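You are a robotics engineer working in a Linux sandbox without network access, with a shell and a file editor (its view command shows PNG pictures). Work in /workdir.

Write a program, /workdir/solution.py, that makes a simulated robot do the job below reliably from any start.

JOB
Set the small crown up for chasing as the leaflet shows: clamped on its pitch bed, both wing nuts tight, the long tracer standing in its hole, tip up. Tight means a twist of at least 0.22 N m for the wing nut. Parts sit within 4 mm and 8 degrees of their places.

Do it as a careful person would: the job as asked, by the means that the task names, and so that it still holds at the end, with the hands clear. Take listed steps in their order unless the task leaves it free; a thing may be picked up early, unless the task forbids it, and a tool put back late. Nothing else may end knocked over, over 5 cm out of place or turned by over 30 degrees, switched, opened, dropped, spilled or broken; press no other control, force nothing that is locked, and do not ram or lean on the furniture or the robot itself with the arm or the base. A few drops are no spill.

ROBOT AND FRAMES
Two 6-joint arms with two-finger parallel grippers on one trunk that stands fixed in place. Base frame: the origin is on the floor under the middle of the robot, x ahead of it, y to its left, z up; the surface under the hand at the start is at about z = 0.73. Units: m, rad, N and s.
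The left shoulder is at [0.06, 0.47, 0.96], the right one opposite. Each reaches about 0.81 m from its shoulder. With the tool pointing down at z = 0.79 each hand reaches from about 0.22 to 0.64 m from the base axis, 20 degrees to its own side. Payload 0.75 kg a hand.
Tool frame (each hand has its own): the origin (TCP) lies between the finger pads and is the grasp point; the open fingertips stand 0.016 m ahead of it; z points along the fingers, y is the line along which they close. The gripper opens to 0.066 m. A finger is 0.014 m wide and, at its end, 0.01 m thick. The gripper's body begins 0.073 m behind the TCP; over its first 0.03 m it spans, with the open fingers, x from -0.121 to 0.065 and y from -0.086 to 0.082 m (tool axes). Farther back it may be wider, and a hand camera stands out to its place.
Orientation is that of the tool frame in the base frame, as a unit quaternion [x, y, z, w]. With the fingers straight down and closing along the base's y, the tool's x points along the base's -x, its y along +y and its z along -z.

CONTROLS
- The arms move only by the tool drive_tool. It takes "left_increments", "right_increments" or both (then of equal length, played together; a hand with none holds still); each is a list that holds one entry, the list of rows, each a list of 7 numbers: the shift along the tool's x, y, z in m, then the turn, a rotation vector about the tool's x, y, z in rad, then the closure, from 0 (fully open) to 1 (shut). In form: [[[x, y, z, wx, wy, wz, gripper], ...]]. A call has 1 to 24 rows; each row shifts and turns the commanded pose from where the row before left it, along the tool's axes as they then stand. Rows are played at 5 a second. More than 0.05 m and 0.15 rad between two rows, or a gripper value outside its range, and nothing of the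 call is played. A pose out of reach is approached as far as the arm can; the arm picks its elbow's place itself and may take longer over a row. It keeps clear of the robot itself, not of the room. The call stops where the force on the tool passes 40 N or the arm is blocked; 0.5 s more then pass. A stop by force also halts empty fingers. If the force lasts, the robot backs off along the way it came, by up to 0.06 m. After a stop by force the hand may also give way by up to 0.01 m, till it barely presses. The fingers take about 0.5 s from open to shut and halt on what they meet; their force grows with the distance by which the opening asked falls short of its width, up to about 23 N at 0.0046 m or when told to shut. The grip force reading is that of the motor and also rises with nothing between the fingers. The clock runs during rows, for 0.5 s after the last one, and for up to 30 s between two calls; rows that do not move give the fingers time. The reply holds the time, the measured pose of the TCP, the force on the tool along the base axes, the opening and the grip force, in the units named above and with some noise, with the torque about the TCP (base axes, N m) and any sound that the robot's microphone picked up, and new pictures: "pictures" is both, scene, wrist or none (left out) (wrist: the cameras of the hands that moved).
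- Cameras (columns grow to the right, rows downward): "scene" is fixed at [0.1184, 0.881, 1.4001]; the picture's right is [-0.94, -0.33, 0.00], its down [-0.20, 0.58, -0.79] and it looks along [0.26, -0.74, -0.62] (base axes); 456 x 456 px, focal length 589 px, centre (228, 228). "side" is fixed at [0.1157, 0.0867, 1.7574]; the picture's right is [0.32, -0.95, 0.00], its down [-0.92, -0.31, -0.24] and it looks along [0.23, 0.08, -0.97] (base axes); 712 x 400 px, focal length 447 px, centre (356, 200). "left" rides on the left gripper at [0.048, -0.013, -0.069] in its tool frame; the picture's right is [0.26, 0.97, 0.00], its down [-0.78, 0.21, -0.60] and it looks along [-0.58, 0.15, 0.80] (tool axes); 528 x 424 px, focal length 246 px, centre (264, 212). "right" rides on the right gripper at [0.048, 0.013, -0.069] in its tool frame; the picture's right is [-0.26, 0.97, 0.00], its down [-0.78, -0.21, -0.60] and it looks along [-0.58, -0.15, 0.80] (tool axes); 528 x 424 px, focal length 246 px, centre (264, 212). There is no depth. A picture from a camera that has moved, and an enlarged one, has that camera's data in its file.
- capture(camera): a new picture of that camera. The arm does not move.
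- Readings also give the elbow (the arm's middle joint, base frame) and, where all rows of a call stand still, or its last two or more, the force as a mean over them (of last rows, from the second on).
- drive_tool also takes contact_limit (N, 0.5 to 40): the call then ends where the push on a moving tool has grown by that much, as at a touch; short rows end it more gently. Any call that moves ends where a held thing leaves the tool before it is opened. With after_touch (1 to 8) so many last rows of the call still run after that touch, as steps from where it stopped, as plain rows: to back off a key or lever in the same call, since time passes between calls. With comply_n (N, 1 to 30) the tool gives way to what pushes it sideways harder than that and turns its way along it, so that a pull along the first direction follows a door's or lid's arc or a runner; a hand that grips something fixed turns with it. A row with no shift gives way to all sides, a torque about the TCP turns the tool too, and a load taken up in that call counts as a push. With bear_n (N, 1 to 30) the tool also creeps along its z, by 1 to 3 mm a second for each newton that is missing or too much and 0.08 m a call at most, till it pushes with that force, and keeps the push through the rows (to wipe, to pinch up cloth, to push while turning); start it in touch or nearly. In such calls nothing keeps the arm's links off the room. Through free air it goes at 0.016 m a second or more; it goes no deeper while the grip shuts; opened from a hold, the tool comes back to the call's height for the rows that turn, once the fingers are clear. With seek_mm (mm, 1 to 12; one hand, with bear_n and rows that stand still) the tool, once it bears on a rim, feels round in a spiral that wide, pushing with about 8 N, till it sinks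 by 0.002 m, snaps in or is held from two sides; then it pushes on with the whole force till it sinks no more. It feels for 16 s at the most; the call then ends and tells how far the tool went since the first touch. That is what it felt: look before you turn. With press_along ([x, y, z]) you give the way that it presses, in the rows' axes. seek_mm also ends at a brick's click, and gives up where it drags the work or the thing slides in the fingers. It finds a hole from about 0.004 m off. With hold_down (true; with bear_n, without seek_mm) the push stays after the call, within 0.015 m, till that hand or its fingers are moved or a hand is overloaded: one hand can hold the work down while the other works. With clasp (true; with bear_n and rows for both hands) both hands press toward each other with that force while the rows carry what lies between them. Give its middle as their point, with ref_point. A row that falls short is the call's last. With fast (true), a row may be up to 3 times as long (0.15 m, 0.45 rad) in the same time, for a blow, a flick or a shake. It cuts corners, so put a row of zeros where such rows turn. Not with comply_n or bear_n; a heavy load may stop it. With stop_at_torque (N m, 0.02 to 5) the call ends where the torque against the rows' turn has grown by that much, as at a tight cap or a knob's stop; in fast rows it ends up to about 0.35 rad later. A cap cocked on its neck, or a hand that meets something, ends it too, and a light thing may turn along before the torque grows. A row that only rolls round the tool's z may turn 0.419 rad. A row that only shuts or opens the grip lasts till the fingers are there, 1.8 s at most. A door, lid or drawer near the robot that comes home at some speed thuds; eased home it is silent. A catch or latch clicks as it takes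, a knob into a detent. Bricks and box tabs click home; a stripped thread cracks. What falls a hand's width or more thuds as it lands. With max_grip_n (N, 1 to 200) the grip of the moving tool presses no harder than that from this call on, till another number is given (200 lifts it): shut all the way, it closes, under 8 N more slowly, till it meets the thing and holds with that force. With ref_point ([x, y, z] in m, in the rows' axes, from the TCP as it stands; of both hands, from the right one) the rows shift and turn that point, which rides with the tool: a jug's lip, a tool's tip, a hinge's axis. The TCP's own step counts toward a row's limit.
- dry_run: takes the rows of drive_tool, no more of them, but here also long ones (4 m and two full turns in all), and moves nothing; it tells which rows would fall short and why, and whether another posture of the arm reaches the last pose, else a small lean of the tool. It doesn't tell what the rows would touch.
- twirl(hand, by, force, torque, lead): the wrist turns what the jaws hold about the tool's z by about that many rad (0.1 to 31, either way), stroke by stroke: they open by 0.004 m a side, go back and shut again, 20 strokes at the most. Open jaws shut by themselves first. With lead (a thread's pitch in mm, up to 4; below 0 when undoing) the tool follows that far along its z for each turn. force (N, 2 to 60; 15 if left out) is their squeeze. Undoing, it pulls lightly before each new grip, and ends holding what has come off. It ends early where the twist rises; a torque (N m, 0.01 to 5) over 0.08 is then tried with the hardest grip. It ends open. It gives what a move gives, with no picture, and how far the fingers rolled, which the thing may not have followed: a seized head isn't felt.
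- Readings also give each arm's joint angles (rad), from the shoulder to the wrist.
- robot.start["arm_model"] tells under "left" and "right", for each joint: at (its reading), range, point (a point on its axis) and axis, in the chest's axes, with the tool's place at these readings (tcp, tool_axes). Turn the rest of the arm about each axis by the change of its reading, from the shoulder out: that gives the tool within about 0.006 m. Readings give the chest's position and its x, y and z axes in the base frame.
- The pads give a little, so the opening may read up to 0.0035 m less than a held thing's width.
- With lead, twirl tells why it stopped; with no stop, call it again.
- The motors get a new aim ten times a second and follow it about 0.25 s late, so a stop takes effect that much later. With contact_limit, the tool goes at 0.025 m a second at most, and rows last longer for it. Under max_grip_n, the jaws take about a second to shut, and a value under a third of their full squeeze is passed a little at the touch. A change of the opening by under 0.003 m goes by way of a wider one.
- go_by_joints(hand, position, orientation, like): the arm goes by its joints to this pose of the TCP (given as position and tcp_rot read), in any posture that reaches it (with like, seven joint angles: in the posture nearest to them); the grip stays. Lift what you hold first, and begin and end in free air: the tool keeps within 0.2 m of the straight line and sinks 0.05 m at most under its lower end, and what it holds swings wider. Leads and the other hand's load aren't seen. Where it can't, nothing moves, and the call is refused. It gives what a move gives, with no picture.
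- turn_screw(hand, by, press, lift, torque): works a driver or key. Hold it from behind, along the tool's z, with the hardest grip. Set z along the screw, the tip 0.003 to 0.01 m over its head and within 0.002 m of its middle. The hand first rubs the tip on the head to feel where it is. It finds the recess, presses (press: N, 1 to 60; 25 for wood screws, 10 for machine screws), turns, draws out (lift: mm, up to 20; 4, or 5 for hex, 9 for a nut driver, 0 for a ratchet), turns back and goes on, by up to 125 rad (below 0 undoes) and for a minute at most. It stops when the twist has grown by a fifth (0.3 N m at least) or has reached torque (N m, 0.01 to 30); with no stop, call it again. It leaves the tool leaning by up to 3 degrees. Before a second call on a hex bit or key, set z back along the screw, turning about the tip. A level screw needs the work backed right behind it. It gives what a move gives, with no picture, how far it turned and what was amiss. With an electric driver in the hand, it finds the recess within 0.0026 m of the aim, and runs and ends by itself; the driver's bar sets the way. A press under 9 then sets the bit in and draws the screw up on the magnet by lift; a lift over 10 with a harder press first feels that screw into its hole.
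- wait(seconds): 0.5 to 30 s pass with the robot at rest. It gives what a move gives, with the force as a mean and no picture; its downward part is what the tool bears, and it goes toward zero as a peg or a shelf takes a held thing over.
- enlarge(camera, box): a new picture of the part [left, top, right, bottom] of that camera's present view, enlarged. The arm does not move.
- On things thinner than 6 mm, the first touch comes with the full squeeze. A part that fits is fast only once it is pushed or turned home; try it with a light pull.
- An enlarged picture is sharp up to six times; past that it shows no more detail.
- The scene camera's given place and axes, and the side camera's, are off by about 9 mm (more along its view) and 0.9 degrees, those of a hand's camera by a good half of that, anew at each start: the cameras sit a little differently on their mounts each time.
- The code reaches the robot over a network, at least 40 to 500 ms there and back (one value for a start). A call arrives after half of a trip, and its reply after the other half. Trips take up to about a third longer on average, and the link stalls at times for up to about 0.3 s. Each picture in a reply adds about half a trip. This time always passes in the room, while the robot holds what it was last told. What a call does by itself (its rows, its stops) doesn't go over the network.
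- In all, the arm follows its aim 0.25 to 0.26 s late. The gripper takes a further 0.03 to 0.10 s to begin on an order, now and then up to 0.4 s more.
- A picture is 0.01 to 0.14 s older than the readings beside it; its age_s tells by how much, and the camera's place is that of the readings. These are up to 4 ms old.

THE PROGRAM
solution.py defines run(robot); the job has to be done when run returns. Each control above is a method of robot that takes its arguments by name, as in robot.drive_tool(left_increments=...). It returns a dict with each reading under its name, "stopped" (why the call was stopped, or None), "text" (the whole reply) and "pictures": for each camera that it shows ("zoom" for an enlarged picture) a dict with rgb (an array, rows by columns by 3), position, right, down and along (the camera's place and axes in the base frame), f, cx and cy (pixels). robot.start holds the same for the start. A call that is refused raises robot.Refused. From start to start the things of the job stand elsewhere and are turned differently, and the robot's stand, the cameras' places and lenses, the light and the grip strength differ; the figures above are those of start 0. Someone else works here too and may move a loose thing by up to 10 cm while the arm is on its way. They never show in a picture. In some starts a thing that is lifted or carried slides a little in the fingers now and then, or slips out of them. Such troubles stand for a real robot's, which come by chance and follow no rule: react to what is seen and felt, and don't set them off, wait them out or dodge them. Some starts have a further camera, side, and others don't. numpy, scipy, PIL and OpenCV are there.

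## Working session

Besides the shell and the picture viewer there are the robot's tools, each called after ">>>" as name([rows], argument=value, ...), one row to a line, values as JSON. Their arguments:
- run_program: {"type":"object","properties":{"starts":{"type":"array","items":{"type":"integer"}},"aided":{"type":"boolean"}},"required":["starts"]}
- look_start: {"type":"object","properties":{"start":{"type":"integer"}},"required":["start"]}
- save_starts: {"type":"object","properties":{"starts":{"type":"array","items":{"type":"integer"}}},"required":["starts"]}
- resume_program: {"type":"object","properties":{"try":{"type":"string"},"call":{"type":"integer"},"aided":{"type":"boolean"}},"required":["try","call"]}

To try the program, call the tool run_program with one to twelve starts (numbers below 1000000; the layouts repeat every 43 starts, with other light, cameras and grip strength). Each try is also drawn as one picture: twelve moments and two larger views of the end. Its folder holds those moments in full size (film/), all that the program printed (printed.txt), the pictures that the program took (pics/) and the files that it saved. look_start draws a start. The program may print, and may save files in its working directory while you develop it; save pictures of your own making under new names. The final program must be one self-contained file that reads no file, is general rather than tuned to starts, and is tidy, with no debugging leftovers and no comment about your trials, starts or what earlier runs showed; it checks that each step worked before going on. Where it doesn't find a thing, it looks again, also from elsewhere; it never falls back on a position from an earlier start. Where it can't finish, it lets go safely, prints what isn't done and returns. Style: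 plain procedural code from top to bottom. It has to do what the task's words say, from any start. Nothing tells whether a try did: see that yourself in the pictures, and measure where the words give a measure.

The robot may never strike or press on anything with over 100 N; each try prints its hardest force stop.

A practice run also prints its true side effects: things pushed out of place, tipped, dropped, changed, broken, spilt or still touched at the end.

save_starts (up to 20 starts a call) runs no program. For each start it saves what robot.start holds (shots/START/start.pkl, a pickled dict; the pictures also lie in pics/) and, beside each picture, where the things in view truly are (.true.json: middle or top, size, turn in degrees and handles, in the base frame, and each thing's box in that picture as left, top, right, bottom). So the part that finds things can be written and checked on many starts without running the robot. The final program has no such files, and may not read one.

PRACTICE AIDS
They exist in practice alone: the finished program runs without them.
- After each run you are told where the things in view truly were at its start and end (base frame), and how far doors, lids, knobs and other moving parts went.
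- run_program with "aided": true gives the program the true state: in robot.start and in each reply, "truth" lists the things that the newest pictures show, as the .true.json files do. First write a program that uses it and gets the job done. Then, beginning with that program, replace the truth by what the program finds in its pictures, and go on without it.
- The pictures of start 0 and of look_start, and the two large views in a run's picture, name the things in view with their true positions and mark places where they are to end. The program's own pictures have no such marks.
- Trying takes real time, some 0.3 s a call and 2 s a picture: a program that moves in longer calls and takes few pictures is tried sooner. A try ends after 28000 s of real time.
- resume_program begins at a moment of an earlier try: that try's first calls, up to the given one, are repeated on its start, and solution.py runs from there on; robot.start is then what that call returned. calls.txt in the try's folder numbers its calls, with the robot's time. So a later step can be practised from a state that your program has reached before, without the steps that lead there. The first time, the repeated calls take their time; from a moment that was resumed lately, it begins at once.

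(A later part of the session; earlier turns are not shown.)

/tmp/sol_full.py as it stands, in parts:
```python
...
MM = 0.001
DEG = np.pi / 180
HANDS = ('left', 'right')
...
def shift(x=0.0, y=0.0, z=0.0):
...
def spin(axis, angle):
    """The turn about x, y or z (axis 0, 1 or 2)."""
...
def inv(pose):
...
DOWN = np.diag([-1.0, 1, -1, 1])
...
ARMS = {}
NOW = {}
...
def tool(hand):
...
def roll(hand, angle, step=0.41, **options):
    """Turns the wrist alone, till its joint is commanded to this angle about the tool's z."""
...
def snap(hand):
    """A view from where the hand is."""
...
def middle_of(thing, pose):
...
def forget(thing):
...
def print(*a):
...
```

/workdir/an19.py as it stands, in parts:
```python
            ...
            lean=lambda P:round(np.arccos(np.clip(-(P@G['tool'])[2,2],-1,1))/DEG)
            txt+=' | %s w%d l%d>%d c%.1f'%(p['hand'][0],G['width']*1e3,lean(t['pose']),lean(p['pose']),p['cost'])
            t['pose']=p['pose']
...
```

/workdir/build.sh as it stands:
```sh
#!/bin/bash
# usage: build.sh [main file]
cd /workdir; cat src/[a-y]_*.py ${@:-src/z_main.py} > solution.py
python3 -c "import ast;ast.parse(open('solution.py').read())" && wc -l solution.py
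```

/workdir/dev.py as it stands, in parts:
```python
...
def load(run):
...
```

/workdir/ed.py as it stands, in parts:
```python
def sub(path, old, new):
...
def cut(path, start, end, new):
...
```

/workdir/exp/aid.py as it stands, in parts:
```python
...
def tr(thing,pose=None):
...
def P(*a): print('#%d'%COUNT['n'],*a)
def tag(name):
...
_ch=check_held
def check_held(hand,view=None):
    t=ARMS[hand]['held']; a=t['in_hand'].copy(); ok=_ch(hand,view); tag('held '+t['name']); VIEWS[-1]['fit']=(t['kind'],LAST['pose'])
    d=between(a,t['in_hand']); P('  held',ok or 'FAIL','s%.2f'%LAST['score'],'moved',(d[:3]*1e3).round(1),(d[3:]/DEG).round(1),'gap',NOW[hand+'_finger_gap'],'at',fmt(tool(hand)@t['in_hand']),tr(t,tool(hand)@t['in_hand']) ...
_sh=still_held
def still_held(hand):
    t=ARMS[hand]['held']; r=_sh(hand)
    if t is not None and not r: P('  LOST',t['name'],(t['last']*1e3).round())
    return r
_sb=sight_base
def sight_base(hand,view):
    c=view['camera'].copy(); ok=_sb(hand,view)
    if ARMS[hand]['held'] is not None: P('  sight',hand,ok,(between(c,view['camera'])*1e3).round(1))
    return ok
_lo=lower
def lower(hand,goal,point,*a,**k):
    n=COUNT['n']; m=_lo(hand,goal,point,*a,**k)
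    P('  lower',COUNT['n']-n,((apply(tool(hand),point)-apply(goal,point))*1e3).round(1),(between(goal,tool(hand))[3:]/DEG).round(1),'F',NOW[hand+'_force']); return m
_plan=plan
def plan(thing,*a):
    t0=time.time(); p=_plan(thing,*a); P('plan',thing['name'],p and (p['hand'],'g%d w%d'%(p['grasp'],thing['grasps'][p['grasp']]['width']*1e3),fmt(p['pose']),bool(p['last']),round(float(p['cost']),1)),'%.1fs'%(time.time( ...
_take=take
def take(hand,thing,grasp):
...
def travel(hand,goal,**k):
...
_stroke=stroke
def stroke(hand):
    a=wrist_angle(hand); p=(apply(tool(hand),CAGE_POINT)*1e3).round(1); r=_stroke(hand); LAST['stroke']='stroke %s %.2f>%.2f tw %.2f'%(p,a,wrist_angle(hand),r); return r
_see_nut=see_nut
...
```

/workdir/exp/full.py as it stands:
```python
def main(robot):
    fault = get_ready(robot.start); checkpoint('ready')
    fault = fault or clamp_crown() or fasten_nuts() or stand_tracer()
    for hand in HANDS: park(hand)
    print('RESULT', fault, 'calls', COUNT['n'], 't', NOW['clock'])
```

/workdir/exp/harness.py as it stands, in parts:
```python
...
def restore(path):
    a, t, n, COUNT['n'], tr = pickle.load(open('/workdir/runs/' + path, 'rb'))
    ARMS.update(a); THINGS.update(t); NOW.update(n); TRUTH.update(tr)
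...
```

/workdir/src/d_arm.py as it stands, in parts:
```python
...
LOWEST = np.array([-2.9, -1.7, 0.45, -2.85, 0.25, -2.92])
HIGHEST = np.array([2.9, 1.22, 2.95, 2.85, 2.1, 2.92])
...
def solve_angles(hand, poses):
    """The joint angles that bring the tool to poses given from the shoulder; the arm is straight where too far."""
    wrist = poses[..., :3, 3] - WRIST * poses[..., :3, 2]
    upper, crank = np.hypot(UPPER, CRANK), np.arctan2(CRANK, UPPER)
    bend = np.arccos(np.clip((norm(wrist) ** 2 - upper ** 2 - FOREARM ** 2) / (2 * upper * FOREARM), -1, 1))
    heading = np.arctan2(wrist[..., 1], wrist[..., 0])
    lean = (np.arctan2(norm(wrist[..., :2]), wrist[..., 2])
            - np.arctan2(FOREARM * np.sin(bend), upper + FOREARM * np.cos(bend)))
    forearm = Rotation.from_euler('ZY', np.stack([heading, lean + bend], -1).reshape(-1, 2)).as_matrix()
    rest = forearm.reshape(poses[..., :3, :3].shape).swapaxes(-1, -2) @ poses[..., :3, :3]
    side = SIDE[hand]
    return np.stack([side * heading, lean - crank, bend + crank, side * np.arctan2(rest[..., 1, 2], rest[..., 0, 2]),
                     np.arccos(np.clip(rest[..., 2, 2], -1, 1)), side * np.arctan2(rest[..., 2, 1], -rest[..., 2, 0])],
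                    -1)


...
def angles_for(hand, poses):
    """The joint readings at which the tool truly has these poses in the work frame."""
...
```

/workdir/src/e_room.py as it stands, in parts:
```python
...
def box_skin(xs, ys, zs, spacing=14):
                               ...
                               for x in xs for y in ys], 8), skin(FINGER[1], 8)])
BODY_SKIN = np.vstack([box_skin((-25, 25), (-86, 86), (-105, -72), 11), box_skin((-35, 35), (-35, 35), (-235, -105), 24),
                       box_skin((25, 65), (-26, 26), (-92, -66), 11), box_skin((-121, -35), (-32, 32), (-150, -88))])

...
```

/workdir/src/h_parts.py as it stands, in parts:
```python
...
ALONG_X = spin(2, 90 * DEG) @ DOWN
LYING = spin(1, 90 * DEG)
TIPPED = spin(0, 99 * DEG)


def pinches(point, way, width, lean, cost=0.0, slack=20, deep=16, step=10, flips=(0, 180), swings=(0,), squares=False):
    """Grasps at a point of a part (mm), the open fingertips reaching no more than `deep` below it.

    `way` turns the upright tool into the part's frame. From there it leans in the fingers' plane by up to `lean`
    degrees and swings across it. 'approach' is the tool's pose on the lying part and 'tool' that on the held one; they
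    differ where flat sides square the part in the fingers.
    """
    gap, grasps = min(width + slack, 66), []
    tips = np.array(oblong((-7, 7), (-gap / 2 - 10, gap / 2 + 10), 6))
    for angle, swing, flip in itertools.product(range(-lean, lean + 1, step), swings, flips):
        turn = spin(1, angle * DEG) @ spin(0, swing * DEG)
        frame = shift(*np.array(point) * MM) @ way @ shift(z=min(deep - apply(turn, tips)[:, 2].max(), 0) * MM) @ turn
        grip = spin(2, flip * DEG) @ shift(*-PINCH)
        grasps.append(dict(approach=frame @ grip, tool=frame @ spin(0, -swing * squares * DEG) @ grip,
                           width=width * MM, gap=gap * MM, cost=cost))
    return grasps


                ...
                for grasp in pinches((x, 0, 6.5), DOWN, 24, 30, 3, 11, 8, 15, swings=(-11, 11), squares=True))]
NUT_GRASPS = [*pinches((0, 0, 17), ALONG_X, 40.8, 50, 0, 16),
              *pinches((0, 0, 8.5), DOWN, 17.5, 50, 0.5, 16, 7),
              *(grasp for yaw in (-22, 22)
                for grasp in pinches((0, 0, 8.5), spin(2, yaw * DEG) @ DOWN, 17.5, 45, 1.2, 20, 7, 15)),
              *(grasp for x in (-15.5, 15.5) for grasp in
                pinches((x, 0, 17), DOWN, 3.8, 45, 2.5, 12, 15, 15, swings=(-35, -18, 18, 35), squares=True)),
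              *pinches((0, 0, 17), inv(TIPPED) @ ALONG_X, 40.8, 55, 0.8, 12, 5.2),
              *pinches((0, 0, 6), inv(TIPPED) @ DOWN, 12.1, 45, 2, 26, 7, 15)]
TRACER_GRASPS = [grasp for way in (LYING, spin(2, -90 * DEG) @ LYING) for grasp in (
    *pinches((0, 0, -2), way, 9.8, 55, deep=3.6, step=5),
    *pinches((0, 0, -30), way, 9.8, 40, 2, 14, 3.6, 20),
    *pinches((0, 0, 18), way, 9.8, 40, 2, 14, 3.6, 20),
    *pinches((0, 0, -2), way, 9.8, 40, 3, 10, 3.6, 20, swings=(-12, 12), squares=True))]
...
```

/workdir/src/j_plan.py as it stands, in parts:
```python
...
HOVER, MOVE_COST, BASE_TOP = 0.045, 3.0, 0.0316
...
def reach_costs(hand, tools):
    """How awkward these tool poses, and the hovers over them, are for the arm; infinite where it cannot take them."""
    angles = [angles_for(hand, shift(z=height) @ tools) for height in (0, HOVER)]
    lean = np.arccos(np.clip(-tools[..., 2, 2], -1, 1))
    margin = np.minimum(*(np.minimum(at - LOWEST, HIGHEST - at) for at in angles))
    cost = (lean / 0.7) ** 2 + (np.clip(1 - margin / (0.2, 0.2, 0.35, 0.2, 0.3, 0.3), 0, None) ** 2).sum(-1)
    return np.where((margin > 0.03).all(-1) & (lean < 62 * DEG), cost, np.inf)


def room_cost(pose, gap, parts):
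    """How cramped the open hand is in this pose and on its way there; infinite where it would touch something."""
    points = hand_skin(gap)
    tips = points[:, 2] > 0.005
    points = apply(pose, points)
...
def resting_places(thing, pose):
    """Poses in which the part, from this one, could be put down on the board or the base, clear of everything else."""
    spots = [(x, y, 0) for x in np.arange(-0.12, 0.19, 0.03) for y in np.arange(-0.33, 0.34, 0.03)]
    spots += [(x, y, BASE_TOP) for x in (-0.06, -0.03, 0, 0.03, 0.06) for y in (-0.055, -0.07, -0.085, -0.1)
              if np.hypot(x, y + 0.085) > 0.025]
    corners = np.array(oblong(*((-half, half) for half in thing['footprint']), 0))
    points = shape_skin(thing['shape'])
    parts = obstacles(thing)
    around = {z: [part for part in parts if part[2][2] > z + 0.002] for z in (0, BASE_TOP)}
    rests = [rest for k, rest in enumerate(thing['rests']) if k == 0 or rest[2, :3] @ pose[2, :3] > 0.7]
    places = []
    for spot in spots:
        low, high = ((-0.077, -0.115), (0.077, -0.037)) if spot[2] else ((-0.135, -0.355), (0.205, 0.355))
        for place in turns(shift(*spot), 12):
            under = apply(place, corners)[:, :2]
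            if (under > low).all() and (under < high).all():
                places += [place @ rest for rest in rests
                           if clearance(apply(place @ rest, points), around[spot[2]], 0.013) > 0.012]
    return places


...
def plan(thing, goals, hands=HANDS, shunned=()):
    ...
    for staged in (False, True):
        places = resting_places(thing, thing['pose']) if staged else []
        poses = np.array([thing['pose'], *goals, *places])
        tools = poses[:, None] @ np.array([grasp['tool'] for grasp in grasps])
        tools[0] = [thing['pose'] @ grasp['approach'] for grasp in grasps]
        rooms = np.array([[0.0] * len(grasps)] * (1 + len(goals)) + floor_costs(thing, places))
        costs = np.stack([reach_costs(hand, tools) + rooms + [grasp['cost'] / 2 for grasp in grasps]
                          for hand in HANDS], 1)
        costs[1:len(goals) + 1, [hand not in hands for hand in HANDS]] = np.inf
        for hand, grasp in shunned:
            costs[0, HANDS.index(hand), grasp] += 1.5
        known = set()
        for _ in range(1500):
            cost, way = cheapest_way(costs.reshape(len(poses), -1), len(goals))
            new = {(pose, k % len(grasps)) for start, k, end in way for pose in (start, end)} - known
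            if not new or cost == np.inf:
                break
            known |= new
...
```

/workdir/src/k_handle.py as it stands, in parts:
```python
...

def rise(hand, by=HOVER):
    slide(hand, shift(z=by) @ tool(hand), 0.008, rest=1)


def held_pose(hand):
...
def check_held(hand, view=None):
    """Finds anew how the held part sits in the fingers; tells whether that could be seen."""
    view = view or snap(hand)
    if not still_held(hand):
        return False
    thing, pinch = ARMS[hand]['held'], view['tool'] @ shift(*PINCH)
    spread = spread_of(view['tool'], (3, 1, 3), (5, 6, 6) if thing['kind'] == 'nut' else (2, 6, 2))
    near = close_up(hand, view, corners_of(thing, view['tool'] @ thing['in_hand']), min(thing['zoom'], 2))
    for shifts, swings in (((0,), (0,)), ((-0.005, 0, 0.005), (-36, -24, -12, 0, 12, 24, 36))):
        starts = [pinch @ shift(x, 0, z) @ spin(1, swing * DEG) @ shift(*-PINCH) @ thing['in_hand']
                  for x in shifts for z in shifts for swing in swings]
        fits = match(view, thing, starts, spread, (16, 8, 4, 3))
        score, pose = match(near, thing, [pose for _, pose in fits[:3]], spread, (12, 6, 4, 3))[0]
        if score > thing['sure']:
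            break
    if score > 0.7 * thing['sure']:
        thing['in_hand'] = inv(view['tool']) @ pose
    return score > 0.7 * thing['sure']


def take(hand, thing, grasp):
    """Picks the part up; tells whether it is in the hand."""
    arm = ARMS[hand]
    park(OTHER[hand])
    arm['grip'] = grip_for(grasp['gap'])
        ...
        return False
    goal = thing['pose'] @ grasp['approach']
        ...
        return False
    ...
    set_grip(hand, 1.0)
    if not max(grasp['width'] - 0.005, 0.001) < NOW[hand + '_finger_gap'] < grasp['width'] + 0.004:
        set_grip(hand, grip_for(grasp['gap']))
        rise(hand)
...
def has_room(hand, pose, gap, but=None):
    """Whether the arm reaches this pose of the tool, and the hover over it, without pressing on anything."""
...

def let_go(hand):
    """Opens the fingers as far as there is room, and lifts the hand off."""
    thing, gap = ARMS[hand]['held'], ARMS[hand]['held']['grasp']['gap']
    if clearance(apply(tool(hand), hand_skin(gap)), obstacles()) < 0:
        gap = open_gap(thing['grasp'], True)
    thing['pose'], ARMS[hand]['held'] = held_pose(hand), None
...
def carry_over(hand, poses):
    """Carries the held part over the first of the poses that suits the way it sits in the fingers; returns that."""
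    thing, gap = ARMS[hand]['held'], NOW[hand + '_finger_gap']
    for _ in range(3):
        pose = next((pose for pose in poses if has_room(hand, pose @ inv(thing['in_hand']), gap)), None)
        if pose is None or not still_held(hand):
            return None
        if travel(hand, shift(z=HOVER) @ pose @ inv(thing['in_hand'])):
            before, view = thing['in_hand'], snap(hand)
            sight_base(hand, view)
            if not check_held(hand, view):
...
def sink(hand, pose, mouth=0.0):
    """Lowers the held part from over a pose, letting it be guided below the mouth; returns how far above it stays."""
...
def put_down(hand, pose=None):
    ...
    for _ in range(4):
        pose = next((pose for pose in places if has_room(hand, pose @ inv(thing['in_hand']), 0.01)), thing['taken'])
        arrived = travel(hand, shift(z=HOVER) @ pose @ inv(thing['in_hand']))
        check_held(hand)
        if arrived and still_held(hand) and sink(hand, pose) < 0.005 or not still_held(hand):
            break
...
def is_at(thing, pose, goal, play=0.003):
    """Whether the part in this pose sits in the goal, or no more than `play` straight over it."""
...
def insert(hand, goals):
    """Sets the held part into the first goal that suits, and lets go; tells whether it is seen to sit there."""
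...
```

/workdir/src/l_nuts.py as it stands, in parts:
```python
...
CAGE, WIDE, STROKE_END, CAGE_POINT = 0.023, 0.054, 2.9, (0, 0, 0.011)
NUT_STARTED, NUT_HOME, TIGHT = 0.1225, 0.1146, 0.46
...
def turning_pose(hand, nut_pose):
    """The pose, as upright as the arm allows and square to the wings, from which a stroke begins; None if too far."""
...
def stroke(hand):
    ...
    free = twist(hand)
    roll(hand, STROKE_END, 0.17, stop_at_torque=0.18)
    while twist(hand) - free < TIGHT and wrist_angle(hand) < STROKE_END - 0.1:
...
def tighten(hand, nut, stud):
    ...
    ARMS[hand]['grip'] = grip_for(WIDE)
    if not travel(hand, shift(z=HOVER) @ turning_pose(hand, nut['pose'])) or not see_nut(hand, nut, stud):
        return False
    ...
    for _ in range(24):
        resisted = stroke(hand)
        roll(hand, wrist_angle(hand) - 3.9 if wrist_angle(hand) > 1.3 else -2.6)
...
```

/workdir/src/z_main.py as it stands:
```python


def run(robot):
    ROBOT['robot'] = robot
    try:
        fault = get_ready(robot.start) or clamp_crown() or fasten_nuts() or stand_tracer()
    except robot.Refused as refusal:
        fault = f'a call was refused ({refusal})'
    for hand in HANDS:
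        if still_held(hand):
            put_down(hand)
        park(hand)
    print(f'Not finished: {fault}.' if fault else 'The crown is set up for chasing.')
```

```bash
cd /workdir; pkill -f an19.py; cat ed.py; cp -r src src_bak7; cat > /tmp/p1.py <<'E'
import sys; sys.path.insert(0,'/workdir')
from ed import *
sub('src/e_room.py','''BODY_SKIN = np.vstack([box_skin((-25, 25), (-86, 86), (-105, -72), 11), box_skin((-35, 35), (-35, 35), (-235, -105), 24),
                       box_skin((25, 65), (-26, 26), (-92, -66), 11), box_skin((-121, -35), (-32, 32), (-150, -88))])''',
'''BODY_SKIN = np.vstack([box_skin((-25, 25), (-86, 86), (-88, -72), 11), box_skin((-32, 32), (-86, 86), (-135, -88), 12),
                       box_skin((-35, 35), (-35, 35), (-235, -135), 24), box_skin((25, 65), (-26, 26), (-92, -66), 11),
                       box_skin((-121, -35), (-32, 32), (-150, -88))])''')
sub('src/h_parts.py','''def pinches(point, way, width, lean, cost=0.0, slack=20, deep=16, step=10, flips=(0, 180), swings=(0,), squares=False):''',
'''def pinches(point, way, width, lean, cost=0.0, slack=20, deep=16, step=10, flips=(0, 180), swings=(0,), squares=False,
            rough=False):''')
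sub('src/h_parts.py','''    differ where flat sides square the part in the fingers.
''','''    differ where flat sides square the part in the fingers. A rough grasp leaves in doubt how the part sits in them,
    and only serves to bring it to a better place.
''')
sub('src/h_parts.py','width=width * MM, gap=gap * MM, cost=cost))','width=width * MM, gap=gap * MM, cost=cost, rough=rough))')
cut('src/h_parts.py','NUT_GRASPS = [','TRACER_GRASPS','''NUT_GRASPS = [*pinches((0, 0, 17), ALONG_X, 40.8, 50, 0, 16),
              *pinches((0, 0, 8.5), DOWN, 17.5, 50, 0.5, 16, 7),
              *(grasp for yaw in (-22, 22)
                for grasp in pinches((0, 0, 8.5), spin(2, yaw * DEG) @ DOWN, 17.5, 45, 1.2, 20, 7, 15)),
              *(grasp for yaw in (-45, 45)
                for grasp in pinches((0, 0, 8.5), spin(2, yaw * DEG) @ DOWN, 17.5, 45, 1.5, 28, 7, 15, rough=True)),
              *(grasp for x in (-15.5, 15.5) for grasp in pinches((x, 0, 17), DOWN, 3.8, 45, 2.5, 12, 15, 15,
                                                                  swings=(-35, -18, 18, 35), squares=True, rough=True)),
              *pinches((0, 0, 17), inv(TIPPED) @ ALONG_X, 40.8, 55, 0.8, 12, 5.2),
              *(grasp for yaw in range(-60, 61, 30) for grasp in
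                pinches((0, 0, 9), inv(TIPPED) @ spin(2, yaw * DEG) @ DOWN, 20, 45, 3, 28, 7, 15, rough=True))]
''')
sub('src/j_plan.py','''        costs[1:len(goals) + 1, [hand not in hands for hand in HANDS]] = np.inf
''','''        at_goal = costs[1:len(goals) + 1]
        at_goal *= 2
        at_goal[:, [hand not in hands for hand in HANDS]] = np.inf
        at_goal[..., [grasp['rough'] for grasp in grasps]] = np.inf
''')
cut('src/k_handle.py','def still_held','    thing, pinch =','''def still_held(hand):
    """Tells whether the fingers still hold their part; notes if it has to be looked for, or has turned in them."""
    thing, gap = ARMS[hand]['held'], NOW[hand + '_finger_gap']
    if thing is not None and gap < EMPTY:
        thing['last'] = middle_of(thing, held_pose(hand)) * (1, 1, 0) + (0, 0, 0.015)
        ARMS[hand]['held'] = None
    elif thing is not None and abs(gap - thing['grasp']['width']) > 0.007:
        thing['grasp'] = dict(thing['grasp'], width=gap, rough=True)
    return ARMS[hand]['held'] is not None


def check_held(hand, view=None):
    """Finds anew how the held part sits in the fingers; tells whether that could be seen."""
    if not still_held(hand) or ARMS[hand]['held']['grasp']['rough']:
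        return False
    view = view or snap(hand)
''')
sub('src/k_handle.py','''def rise(hand''','''EMPTY = 0.0012


def rise(hand''')
sub('src/k_handle.py','''    if not max(grasp['width'] - 0.005, 0.001) < NOW[hand + '_finger_gap'] < grasp['width'] + 0.004:
''','''    gap = NOW[hand + '_finger_gap']
    if gap < EMPTY or not (grasp['rough'] or -0.005 < gap - grasp['width'] < 0.004):
''')
sub('src/k_handle.py','''    thing, gap = ARMS[hand]['held'], NOW[hand + '_finger_gap']
    for _ in range(3):
        pose = next((pose for pose in poses if has_room(hand, pose @ inv(thing['in_hand']), gap)), None)
        if pose is None or not still_held(hand):
            return None
''','''    thing, gap = ARMS[hand]['held'], NOW[hand + '_finger_gap']
    for _ in range(3):
        if not still_held(hand) or thing['grasp']['rough']:
            return None
        pose = next((pose for pose in poses if has_room(hand, pose @ inv(thing['in_hand']), gap)), None)
        if pose is None:
            return None
''')
sub('src/k_handle.py','''        pose = next((pose for pose in places if has_room(hand, pose @ inv(thing['in_hand']), 0.01)), thing['taken'])
''','''        gap, grip = NOW[hand + '_finger_gap'], inv(thing['in_hand'])
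        pose = next((pose for pose in places if has_room(hand, shift(z=0.003) @ pose @ grip, gap)), thing['taken'])
''')
sub('src/k_handle.py',"arrived = travel(hand, shift(z=HOVER) @ pose @ inv(thing['in_hand']))","arrived = travel(hand, shift(z=HOVER) @ pose @ grip)")
sub('src/k_handle.py',"sink(hand, pose) < 0.005 or","sink(hand, pose) < 0.008 or")
sub('src/k_handle.py','''        check_held(hand)
        if still_held(hand) and is_at(thing, held_pose(hand), pose, thing['play']):''','''        check_held(hand)
        if still_held(hand) and not thing['grasp']['rough'] and is_at(thing, held_pose(hand), pose, thing['play']):''')
sub('src/l_nuts.py','''def stroke(hand):''','''def stroke(hand, step):''')
sub('src/l_nuts.py','roll(hand, STROKE_END, 0.17,','roll(hand, STROKE_END, step,')
sub('src/l_nuts.py','resisted = stroke(hand)',"resisted = stroke(hand, 0.17 if nut['pose'][2, 3] > NUT_HOME + 0.0012 else 0.09)")
sub('src/l_nuts.py',"travel(hand, shift(z=HOVER) @ turning_pose(hand, nut['pose']))","travel(hand, turning_pose(hand, nut['pose']) @ shift(z=-HOVER))")
sub('exp/aid.py','def stroke(hand):','def stroke(hand,*k):')
sub('exp/aid.py','r=_stroke(hand);','r=_stroke(hand,*k);')
sub('exp/aid.py',"    t=ARMS[hand]['held']; a=t['in_hand'].copy(); ok=_ch(hand,view); tag(","    t=ARMS[hand]['held']\n    if t is None: return _ch(hand,view)\n    a=t['in_hand'].copy(); ok=_ch(hand,view)\n    if t['grasp']['rough']: P('  rough gap',NOW[hand+'_finger_gap'],tr(t,tool(hand)@t['in_hand'])); return ok\n    tag(")
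sub('exp/aid.py',"'g%d w%d'%(p['grasp'],thing['grasps'][p['grasp']]['width']*1e3)","'g%d w%d%s l%d>%d'%(p['grasp'],thing['grasps'][p['grasp']]['width']*1e3,'R'*thing['grasps'][p['grasp']]['rough'],*[round(np.arccos(np.clip(-(Q@thing['grasps'][p['grasp']]['tool'])[2,2],-1,1))/DEG) for Q in (thing['pose'],p['pose'])])")
E
python3 /tmp/p1.py; sed -i "s/txt+=' | %s w%d l%d>%d c%.1f'%(p\['hand'\]\[0\],G\['width'\]\*1e3,/txt+=' | %s w%d%s l%d>%d c%.1f'%(p['hand'][0],G['width']*1e3,'R'*G['rough'],/" an19.py; export OMP_NUM_THREADS=1; (python3 an19.py 6 19 36 18 > o1.txt &  python3 an19.py 34 25 14 10 21 40 > o2.txt; wait); cat o1.txt o2.txt; python3 - <<'E'
import pickle,glob
for r in ('036_start0','036_start18','032_start0'):
    try: L,V=pickle.load(open(f'/workdir/runs/{r}/log.pkl','rb'))
    except Exception as e: print(e); continue
    g=sorted(min(x[2].get('left_finger_gap',1),x[2].get('right_finger_gap',1)) for x in L); print(r,g[:8])
E
```

```text
def sub(path, old, new):
    s=open(path).read(); assert s.count(old)==1, (path, old, s.count(old)); open(path,'w').write(s.replace(old,new))
def cut(path, start, end, new):
    s=open(path).read(); a=s.index(start); b=s.index(end,a+1) if end else len(s); open(path,'w').write(s[:a]+new+s[b:])
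6 [0.417, 0.052]
   bed  | l w55 l10>10 c3.6 0.2s
   crown  | l w57 l10>10 c3.9 0.1s
   bar  | r w24 l0>0 c6.0 @[-30, -70, 35] | l w24 l0>0 c3.0 2.4s
   nut1  | r w17 l0>0 c6.7 @[-60, -70, 32] | l w40 l10>10 c3.2 12.0s
   nut2  | r w3R l15>15 c10.2 @[-60, -70, 32] | l w40 l0>0 c3.0 9.7s
   tracer  | r w9 l0>0 c10.4 @[-90, -270, 5] | r w9 l50>40 c7.0 6.5s
19 [0.367, 0.002]
   bed  | l w55 l10>10 c3.9 0.2s
   crown  | l w57 l10>10 c3.9 0.1s
   bar  | r w24 l10>10 c3.8 0.0s
   nut1  | r w20R l1>0 c16.7 @[-60, -55, 41] | r w40 l55>44 c9.1 37.1s
   nut2  | r w40 l10>10 c3.2 0.1s
   tracer  | r w9 l0>0 c12.5 @[-90, -180, 5] | r w9 l50>40 c9.2 7.6s
36 [0.367, 0.002]
   bed  | l w55 l10>10 c3.7 0.1s
   crown  | l w57 l10>10 c3.9 0.1s
   bar  | r w24 l10>10 c3.4 0.0s
   nut1  | r w40 l20>20 c4.3 0.1s
   nut2  | r w3R l15>15 c10.0 @[-60, -55, 32] | l w40 l0>0 c3.0 16.1s
   tracer  | r w9 l0>0 c12.6 @[-30, -85, 37] | r w9 l50>40 c7.1 7.8s
18 [0.417, -0.048]
   bed  | l w55 l0>0 c11.3 @[60, 210, 0] | l w55 l50>50 c8.3 4.2s
   crown  | l w57 l10>10 c4.1 0.1s
   bar  | r w24 l20>20 c4.6 0.1s
   nut1  | r w40 l20>20 c4.1 0.1s
   nut2  | r w40 l44>54 c9.2 18.4s
   tracer  | r w9 l0>0 c10.4 @[-30, -85, 37] | r w9 l50>40 c7.0 6.5s
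34 [0.367, -0.098]
   bed  | l w55 l0>0 c8.0 @[60, 210, 0] | r w55 l30>30 c5.0 1.8s
   crown  | l w57 l20>20 c4.7 0.1s
   bar  | r w24 l0>0 c3.0 0.0s
   nut1  | r w40 l44>54 c9.2 16.4s
   nut2  | r w40 l0>0 c3.0 0.1s
   tracer  | r w9 l0>0 c10.4 @[-30, -85, 37] | r w9 l50>40 c7.0 6.7s
25 [0.417, -0.048]
   bed  | l w55 l0>0 c11.3 @[60, 210, 0] | l w55 l50>50 c8.3 3.2s
   crown  | l w57 l10>10 c4.1 0.0s
   bar  | r w24 l10>10 c3.2 0.0s
   nut1  | r w40 l20>20 c4.0 0.1s
   nut2  | r w40 l44>54 c9.2 16.2s
   tracer  | r w9 l0>0 c10.4 @[-30, -85, 37] | r w9 l50>40 c7.0 6.4s
14 [0.367, 0.202]
   bed  | l w55 l10>10 c4.0 0.2s
   crown  | l w57 l10>10 c3.9 0.1s
   bar  | l w24 l10>10 c3.2 0.0s
   nut1  | l w40 l0>0 c3.0 0.1s
   nut2  | r w3R l0>0 c9.2 @[-90, -240, 0] | l w40 l0>0 c3.0 14.3s
   tracer  | r w9 l5>5 c10.5 @[-90, -210, 5] | l w9 l50>40 c7.2 7.2s
10 [0.367, 0.002]
   bed  | l w55 l10>10 c3.7 0.2s
   crown  | l w57 l10>10 c3.9 0.1s
   bar  | r w24 l10>10 c3.7 0.0s
   nut1  | r w40 l20>20 c4.2 0.1s
   nut2  | r w40 l10>10 c3.7 0.1s
   tracer  | r w9 l0>0 c12.5 @[-90, -180, 5] | r w9 l50>40 c9.2 6.2s
21 [0.367, 0.002]
   bed  | l w55 l10>10 c3.7 0.2s
   crown  | l w57 l10>10 c3.9 0.1s
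   bar  | r w24 l10>10 c3.5 0.0s
   nut1  | r w17 l20>20 c5.8 0.2s
   nut2  | r w40 l10>10 c3.2 0.1s
   tracer  | r w9 l0>0 c12.5 @[-30, -85, 37] | r w9 l50>40 c7.1 7.6s
40 [0.417, 0.002]
   bed  | l w55 l0>0 c4.5 0.2s
   crown  | l w57 l0>0 c3.9 0.1s
   bar  | r w24 l20>20 c4.4 0.0s
   nut1  | r w17 l30>30 c7.1 10.9s
   nut2  | r w40 l10>10 c3.3 0.2s
   tracer  | r w9 l0>0 c10.4 @[-90, -210, 5] | r w9 l50>40 c7.0 7.3s
036_start0 [0.0091, 0.0092, 0.0092, 0.0092, 0.0092, 0.0092, 0.0092, 0.0092]
036_start18 [0.003, 0.003, 0.003, 0.003, 0.003, 0.003, 0.003, 0.0224]
032_start0 [0.0, 0.0, 0.0159, 0.0159, 0.0225, 0.0225, 0.0226, 0.0226]
```

```bash
cd /workdir; cat > /tmp/p2.py <<'E'
import sys; sys.path.insert(0,'/workdir')
from ed import *
sub('src/h_parts.py',"inv(TIPPED) @ ALONG_X, 40.8, 55, 0.8, 12, 5.2),","inv(TIPPED) @ ALONG_X, 40.8, 55, 0.8, 12, 5.2, rough=True),")
sub('src/j_plan.py',"if np.hypot(x, y + 0.085) > 0.025]","if np.hypot(x, y + 0.085) > 0.025 or thing['kind'] != 'nut']")
E
python3 /tmp/p2.py; export OMP_NUM_THREADS=1; python3 -m cProfile -s cumtime an19.py 19 18 2>&1 | head -50
```

```text
19 [0.367, 0.002]
   bed  | l w55 l10>10 c3.9 0.1s
   crown  | l w57 l10>10 c3.9 0.1s
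   bar  | r w24 l10>10 c3.8 0.0s
   nut1  NONE 12.0s
   nut2  | r w40 l10>10 c3.2 0.1s
   tracer  | r w9 l0>0 c12.5 @[-90, -180, 5] | r w9 l50>40 c9.2 6.4s
18 [0.417, -0.048]
   bed  | l w55 l0>0 c11.3 @[60, 210, 0] | l w55 l50>50 c8.3 3.6s
   crown  | l w57 l10>10 c4.1 0.1s
   bar  | r w24 l20>20 c4.6 0.1s
   nut1  | r w40 l20>20 c4.1 0.1s
   nut2  NONE 13.9s
   tracer  | r w9 l0>0 c10.4 @[-30, -85, 37] | r w9 l50>40 c7.0 5.1s
         5887015 function calls (5841511 primitive calls) in 42.425 seconds

   Ordered by: cumulative time

   ncalls  tottime  percall  cumtime  percall filename:lineno(function)
    543/1    0.007    0.000   42.427   42.427 {built-in method builtins.exec}
        1    0.007    0.007   42.427   42.427 an19.py:1(<module>)
       15    0.503    0.034   41.467    2.764 j_plan.py:87(plan)
       46    1.758    0.038   20.396    0.443 j_plan.py:12(reach_costs)
       92    1.605    0.017   17.547    0.191 d_arm.py:82(angles_for)
       92   14.139    0.154   15.917    0.173 d_arm.py:28(solve_angles)
    51766    5.069    0.000   13.950    0.000 e_room.py:63(clearance)
        8    0.464    0.058    9.093    1.137 j_plan.py:33(resting_places)
     4411    0.078    0.000    8.231    0.002 j_plan.py:21(room_cost)
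  1530379    8.137    0.000    8.137    0.000 {method 'reduce' of 'numpy.ufunc' objects}
83107/54347    0.070    0.000    7.728    0.000 {built-in method builtins.min}
       23    0.094    0.004    6.468    0.281 j_plan.py:75(floor_costs)
    17644    0.899    0.000    5.794    0.000 j_plan.py:27(<genexpr>)
  1292487    1.036    0.000    5.486    0.000 {method 'all' of 'numpy.ndarray' objects}
  1292495    0.566    0.000    4.451    0.000 _methods.py:66(_all)
      200    0.936    0.005    2.809    0.014 j_plan.py:54(cheapest_way)
   116692    0.126    0.000    2.137    0.000 {method 'max' of 'numpy.ndarray' objects}
   116751    0.059    0.000    2.011    0.000 _methods.py:41(_amax)
    17644    0.277    0.000    1.882    0.000 j_plan.py:26(<genexpr>)
       72    0.005    0.000    1.847    0.026 __init__.py:1(<module>)
   116757    0.113    0.000    1.840    0.000 {method 'min' of 'numpy.ndarray' objects}
   116816    0.059    0.000    1.727    0.000 _methods.py:45(_amin)
      784    1.563    0.002    1.563    0.002 {method 'argmin' of 'numpy.ndarray' objects}
    653/2    0.005    0.000    0.880    0.440 <frozen importlib._bootstrap>:1349(_find_and_load)
    651/2    0.004    0.000    0.880    0.440 <frozen importlib._bootstrap>:1304(_find_and_load_unlocked)
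    622/2    0.003    0.000    0.880    0.440 <frozen importlib._bootstrap>:911(_load_unlocked)
    509/2    0.002    0.000    0.880    0.440 <frozen importlib._bootstrap_external>:1017(exec_module)
   1539/6    0.003    0.000    0.880    0.147 <frozen importlib._bootstrap>:480(_call_with_frames_removed)
        1    0.001    0.001    0.877    0.877 dev.py:1(<module>)
      271    0.859    0.003    0.860    0.003 shape_base.py:380(stack)
     3833    0.006    0.000    0.858    0.000 a_geometry.py:53(norm)
```

```bash
cd /workdir; cat > /tmp/p3.py <<'E'
import sys; sys.path.insert(0,'/workdir')
from ed import *
sub('src/d_arm.py','''    forearm = Rotation.from_euler('ZY', np.stack([heading, lean + bend], -1).reshape(-1, 2)).as_matrix()
    rest = forearm.reshape(poses[..., :3, :3].shape).swapaxes(-1, -2) @ poses[..., :3, :3]
''','''    along = np.stack([np.sin(lean + bend) * np.cos(heading), np.sin(lean + bend) * np.sin(heading),
                      np.cos(lean + bend)], -1)
    across = np.stack([-np.sin(heading), np.cos(heading), 0 * heading], -1)
    rest = np.stack([np.cross(across, along), across, along], -2) @ poses[..., :3, :3]
''')
sub('src/j_plan.py','''    angles = [angles_for(hand, shift(z=height) @ tools) for height in (0, HOVER)]
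    lean = np.arccos(np.clip(-tools[..., 2, 2], -1, 1))
    margin = np.minimum(*(np.minimum(at - LOWEST, HIGHEST - at) for at in angles))
    cost = (lean / 0.7) ** 2 + (np.clip(1 - margin / (0.2, 0.2, 0.35, 0.2, 0.3, 0.3), 0, None) ** 2).sum(-1)
    return np.where((margin > 0.03).all(-1) & (lean < 62 * DEG), cost, np.inf)
''','''    lean = np.arccos(np.clip(-tools[..., 2, 2], -1, 1))
    costs = np.where(lean < 62 * DEG, (lean / 0.7) ** 2, np.inf)
    for height in (0, HOVER):
        reached = costs < np.inf
        angles = angles_for(hand, shift(z=height) @ tools[reached])
        margin = np.minimum(angles - LOWEST, HIGHEST - angles)
        strain = (np.clip(1 - margin / (0.2, 0.2, 0.35, 0.2, 0.3, 0.3), 0, None) ** 2).sum(-1)
        costs[reached] += np.where((margin > 0.03).all(-1), 0.6 * strain, np.inf)
    return costs
''')
sub('src/j_plan.py','''    places = []
    for spot in spots:''','''    if thing['kind'] == 'nut' and len(rests) > 1:
        rests[0] = ON_RIM
    places = []
    for spot in spots:''')
sub('src/h_parts.py','''TIPPED = spin(0, 99 * DEG)
''','''TIPPED = spin(0, 99 * DEG)
# Let go on the rim of its hub like this, a nut falls upright.
ON_RIM = shift(z=0.0032) @ spin(0, 20 * DEG)
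''')
sub('src/k_handle.py','''        let_go(hand)
        thing['pose'] = pose
''','''        let_go(hand)
        thing['pose'] = pose
        if thing['grasp']['rough']:
            forget(thing)
''')
E
python3 /tmp/p3.py; export OMP_NUM_THREADS=1; sed -i "s/^            txt+=' @%s'.*/            txt+=' @%s t%d'%((p['pose'][:3,3]*1e3).round().astype(int).tolist(),np.arccos(p['pose'][2,2])\/DEG)\n            if t['kind']=='nut' and p['pose'][2,2]>.5: t['pose']=p['pose']@inv(ON_RIM) if p['pose'][2,2]<.99 else p['pose']/" an19.py; (python3 an19.py 19 18 6 > o1.txt &  python3 an19.py 34 25 36 > o2.txt; wait); cat o1.txt o2.txt
```

```text
19 [0.367, 0.002]
   bed  | l w55 l10>10 c3.8 0.2s
   crown  | l w57 l10>10 c3.9 0.1s
   bar  | r w24 l10>10 c3.5 0.0s
   nut1  | r w20R l1>0 c16.5 @[-90, -210, 9] t99 | r w40R l35>44 c9.3 @[-60, -85, 35] t19 | l w40 l10>10 c3.2 25.8s
   nut2  | r w40 l10>10 c3.2 0.0s
   tracer  | r w9 l0>0 c12.2 @[-30, -85, 37] t90 | r w9 l50>40 c7.1 4.1s
18 [0.417, -0.048]
   bed  | l w55 l0>0 c11.3 @[60, 210, 0] t0 | l w55 l50>50 c8.3 2.7s
   crown  | l w57 l10>10 c4.1 0.0s
   bar  | r w24 l20>20 c4.6 0.1s
   nut1  | r w40 l20>20 c4.1 0.0s
   nut2  | r w40R l34>44 c9.0 @[-90, -240, 3] t19 | r w40 l0>0 c3.0 8.4s
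   tracer  | r w9 l0>0 c10.4 @[-30, -85, 37] t90 | r w9 l50>40 c7.0 4.2s
6 [0.417, 0.052]
   bed  | l w55 l10>10 c3.6 0.2s
   crown  | l w57 l10>10 c3.9 0.1s
   bar  | r w24 l0>0 c6.0 @[-30, -70, 35] t0 | l w24 l0>0 c3.0 2.2s
   nut1  | r w17 l0>0 c6.7 @[-60, -70, 32] t0 | l w40 l10>10 c3.2 5.8s
   nut2  | r w3R l15>15 c10.1 @[-60, -70, 32] t0 | l w40 l0>0 c3.0 6.0s
   tracer  | r w9 l0>0 c10.4 @[0, -85, 37] t90 | l w9 l55>35 c7.0 3.8s
34 [0.367, -0.098]
   bed  | l w55 l0>0 c7.9 @[60, 210, 0] t0 | r w55 l30>30 c4.9 2.1s
   crown  | l w57 l20>20 c4.7 0.1s
   bar  | r w24 l0>0 c3.0 0.0s
   nut1  | r w40R l34>44 c9.0 @[0, -240, 3] t19 | r w40 l0>0 c3.2 9.5s
   nut2  | r w40 l0>0 c3.0 0.0s
   tracer  | r w9 l0>0 c10.4 @[-30, -85, 37] t90 | r w9 l50>40 c7.0 3.6s
25 [0.417, -0.048]
   bed  | l w55 l0>0 c11.3 @[60, 210, 0] t0 | l w55 l50>50 c8.3 3.0s
   crown  | l w57 l10>10 c4.1 0.0s
   bar  | r w24 l0>0 c3.1 0.0s
   nut1  | r w40 l20>20 c3.9 0.0s
   nut2  | r w40R l34>44 c9.0 @[-90, -240, 3] t19 | r w40 l0>0 c3.0 8.7s
   tracer  | r w9 l0>0 c10.4 @[-30, -85, 37] t90 | r w9 l50>40 c7.0 3.4s
36 [0.367, 0.002]
   bed  | l w55 l10>10 c3.7 0.1s
   crown  | l w57 l10>10 c3.9 0.1s
   bar  | r w24 l10>10 c3.3 0.0s
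   nut1  | r w40 l20>20 c4.1 0.0s
   nut2  | r w3R l15>15 c10.0 @[-60, -55, 32] t0 | l w40 l0>0 c3.0 10.0s
   tracer  | r w9 l0>0 c12.2 @[-90, -180, 5] t90 | r w9 l50>40 c8.9 4.5s
```

```bash
cd /workdir; ./build.sh exp/harness.py exp/aid.py exp/full.py
```

```text
1906 solution.py
```

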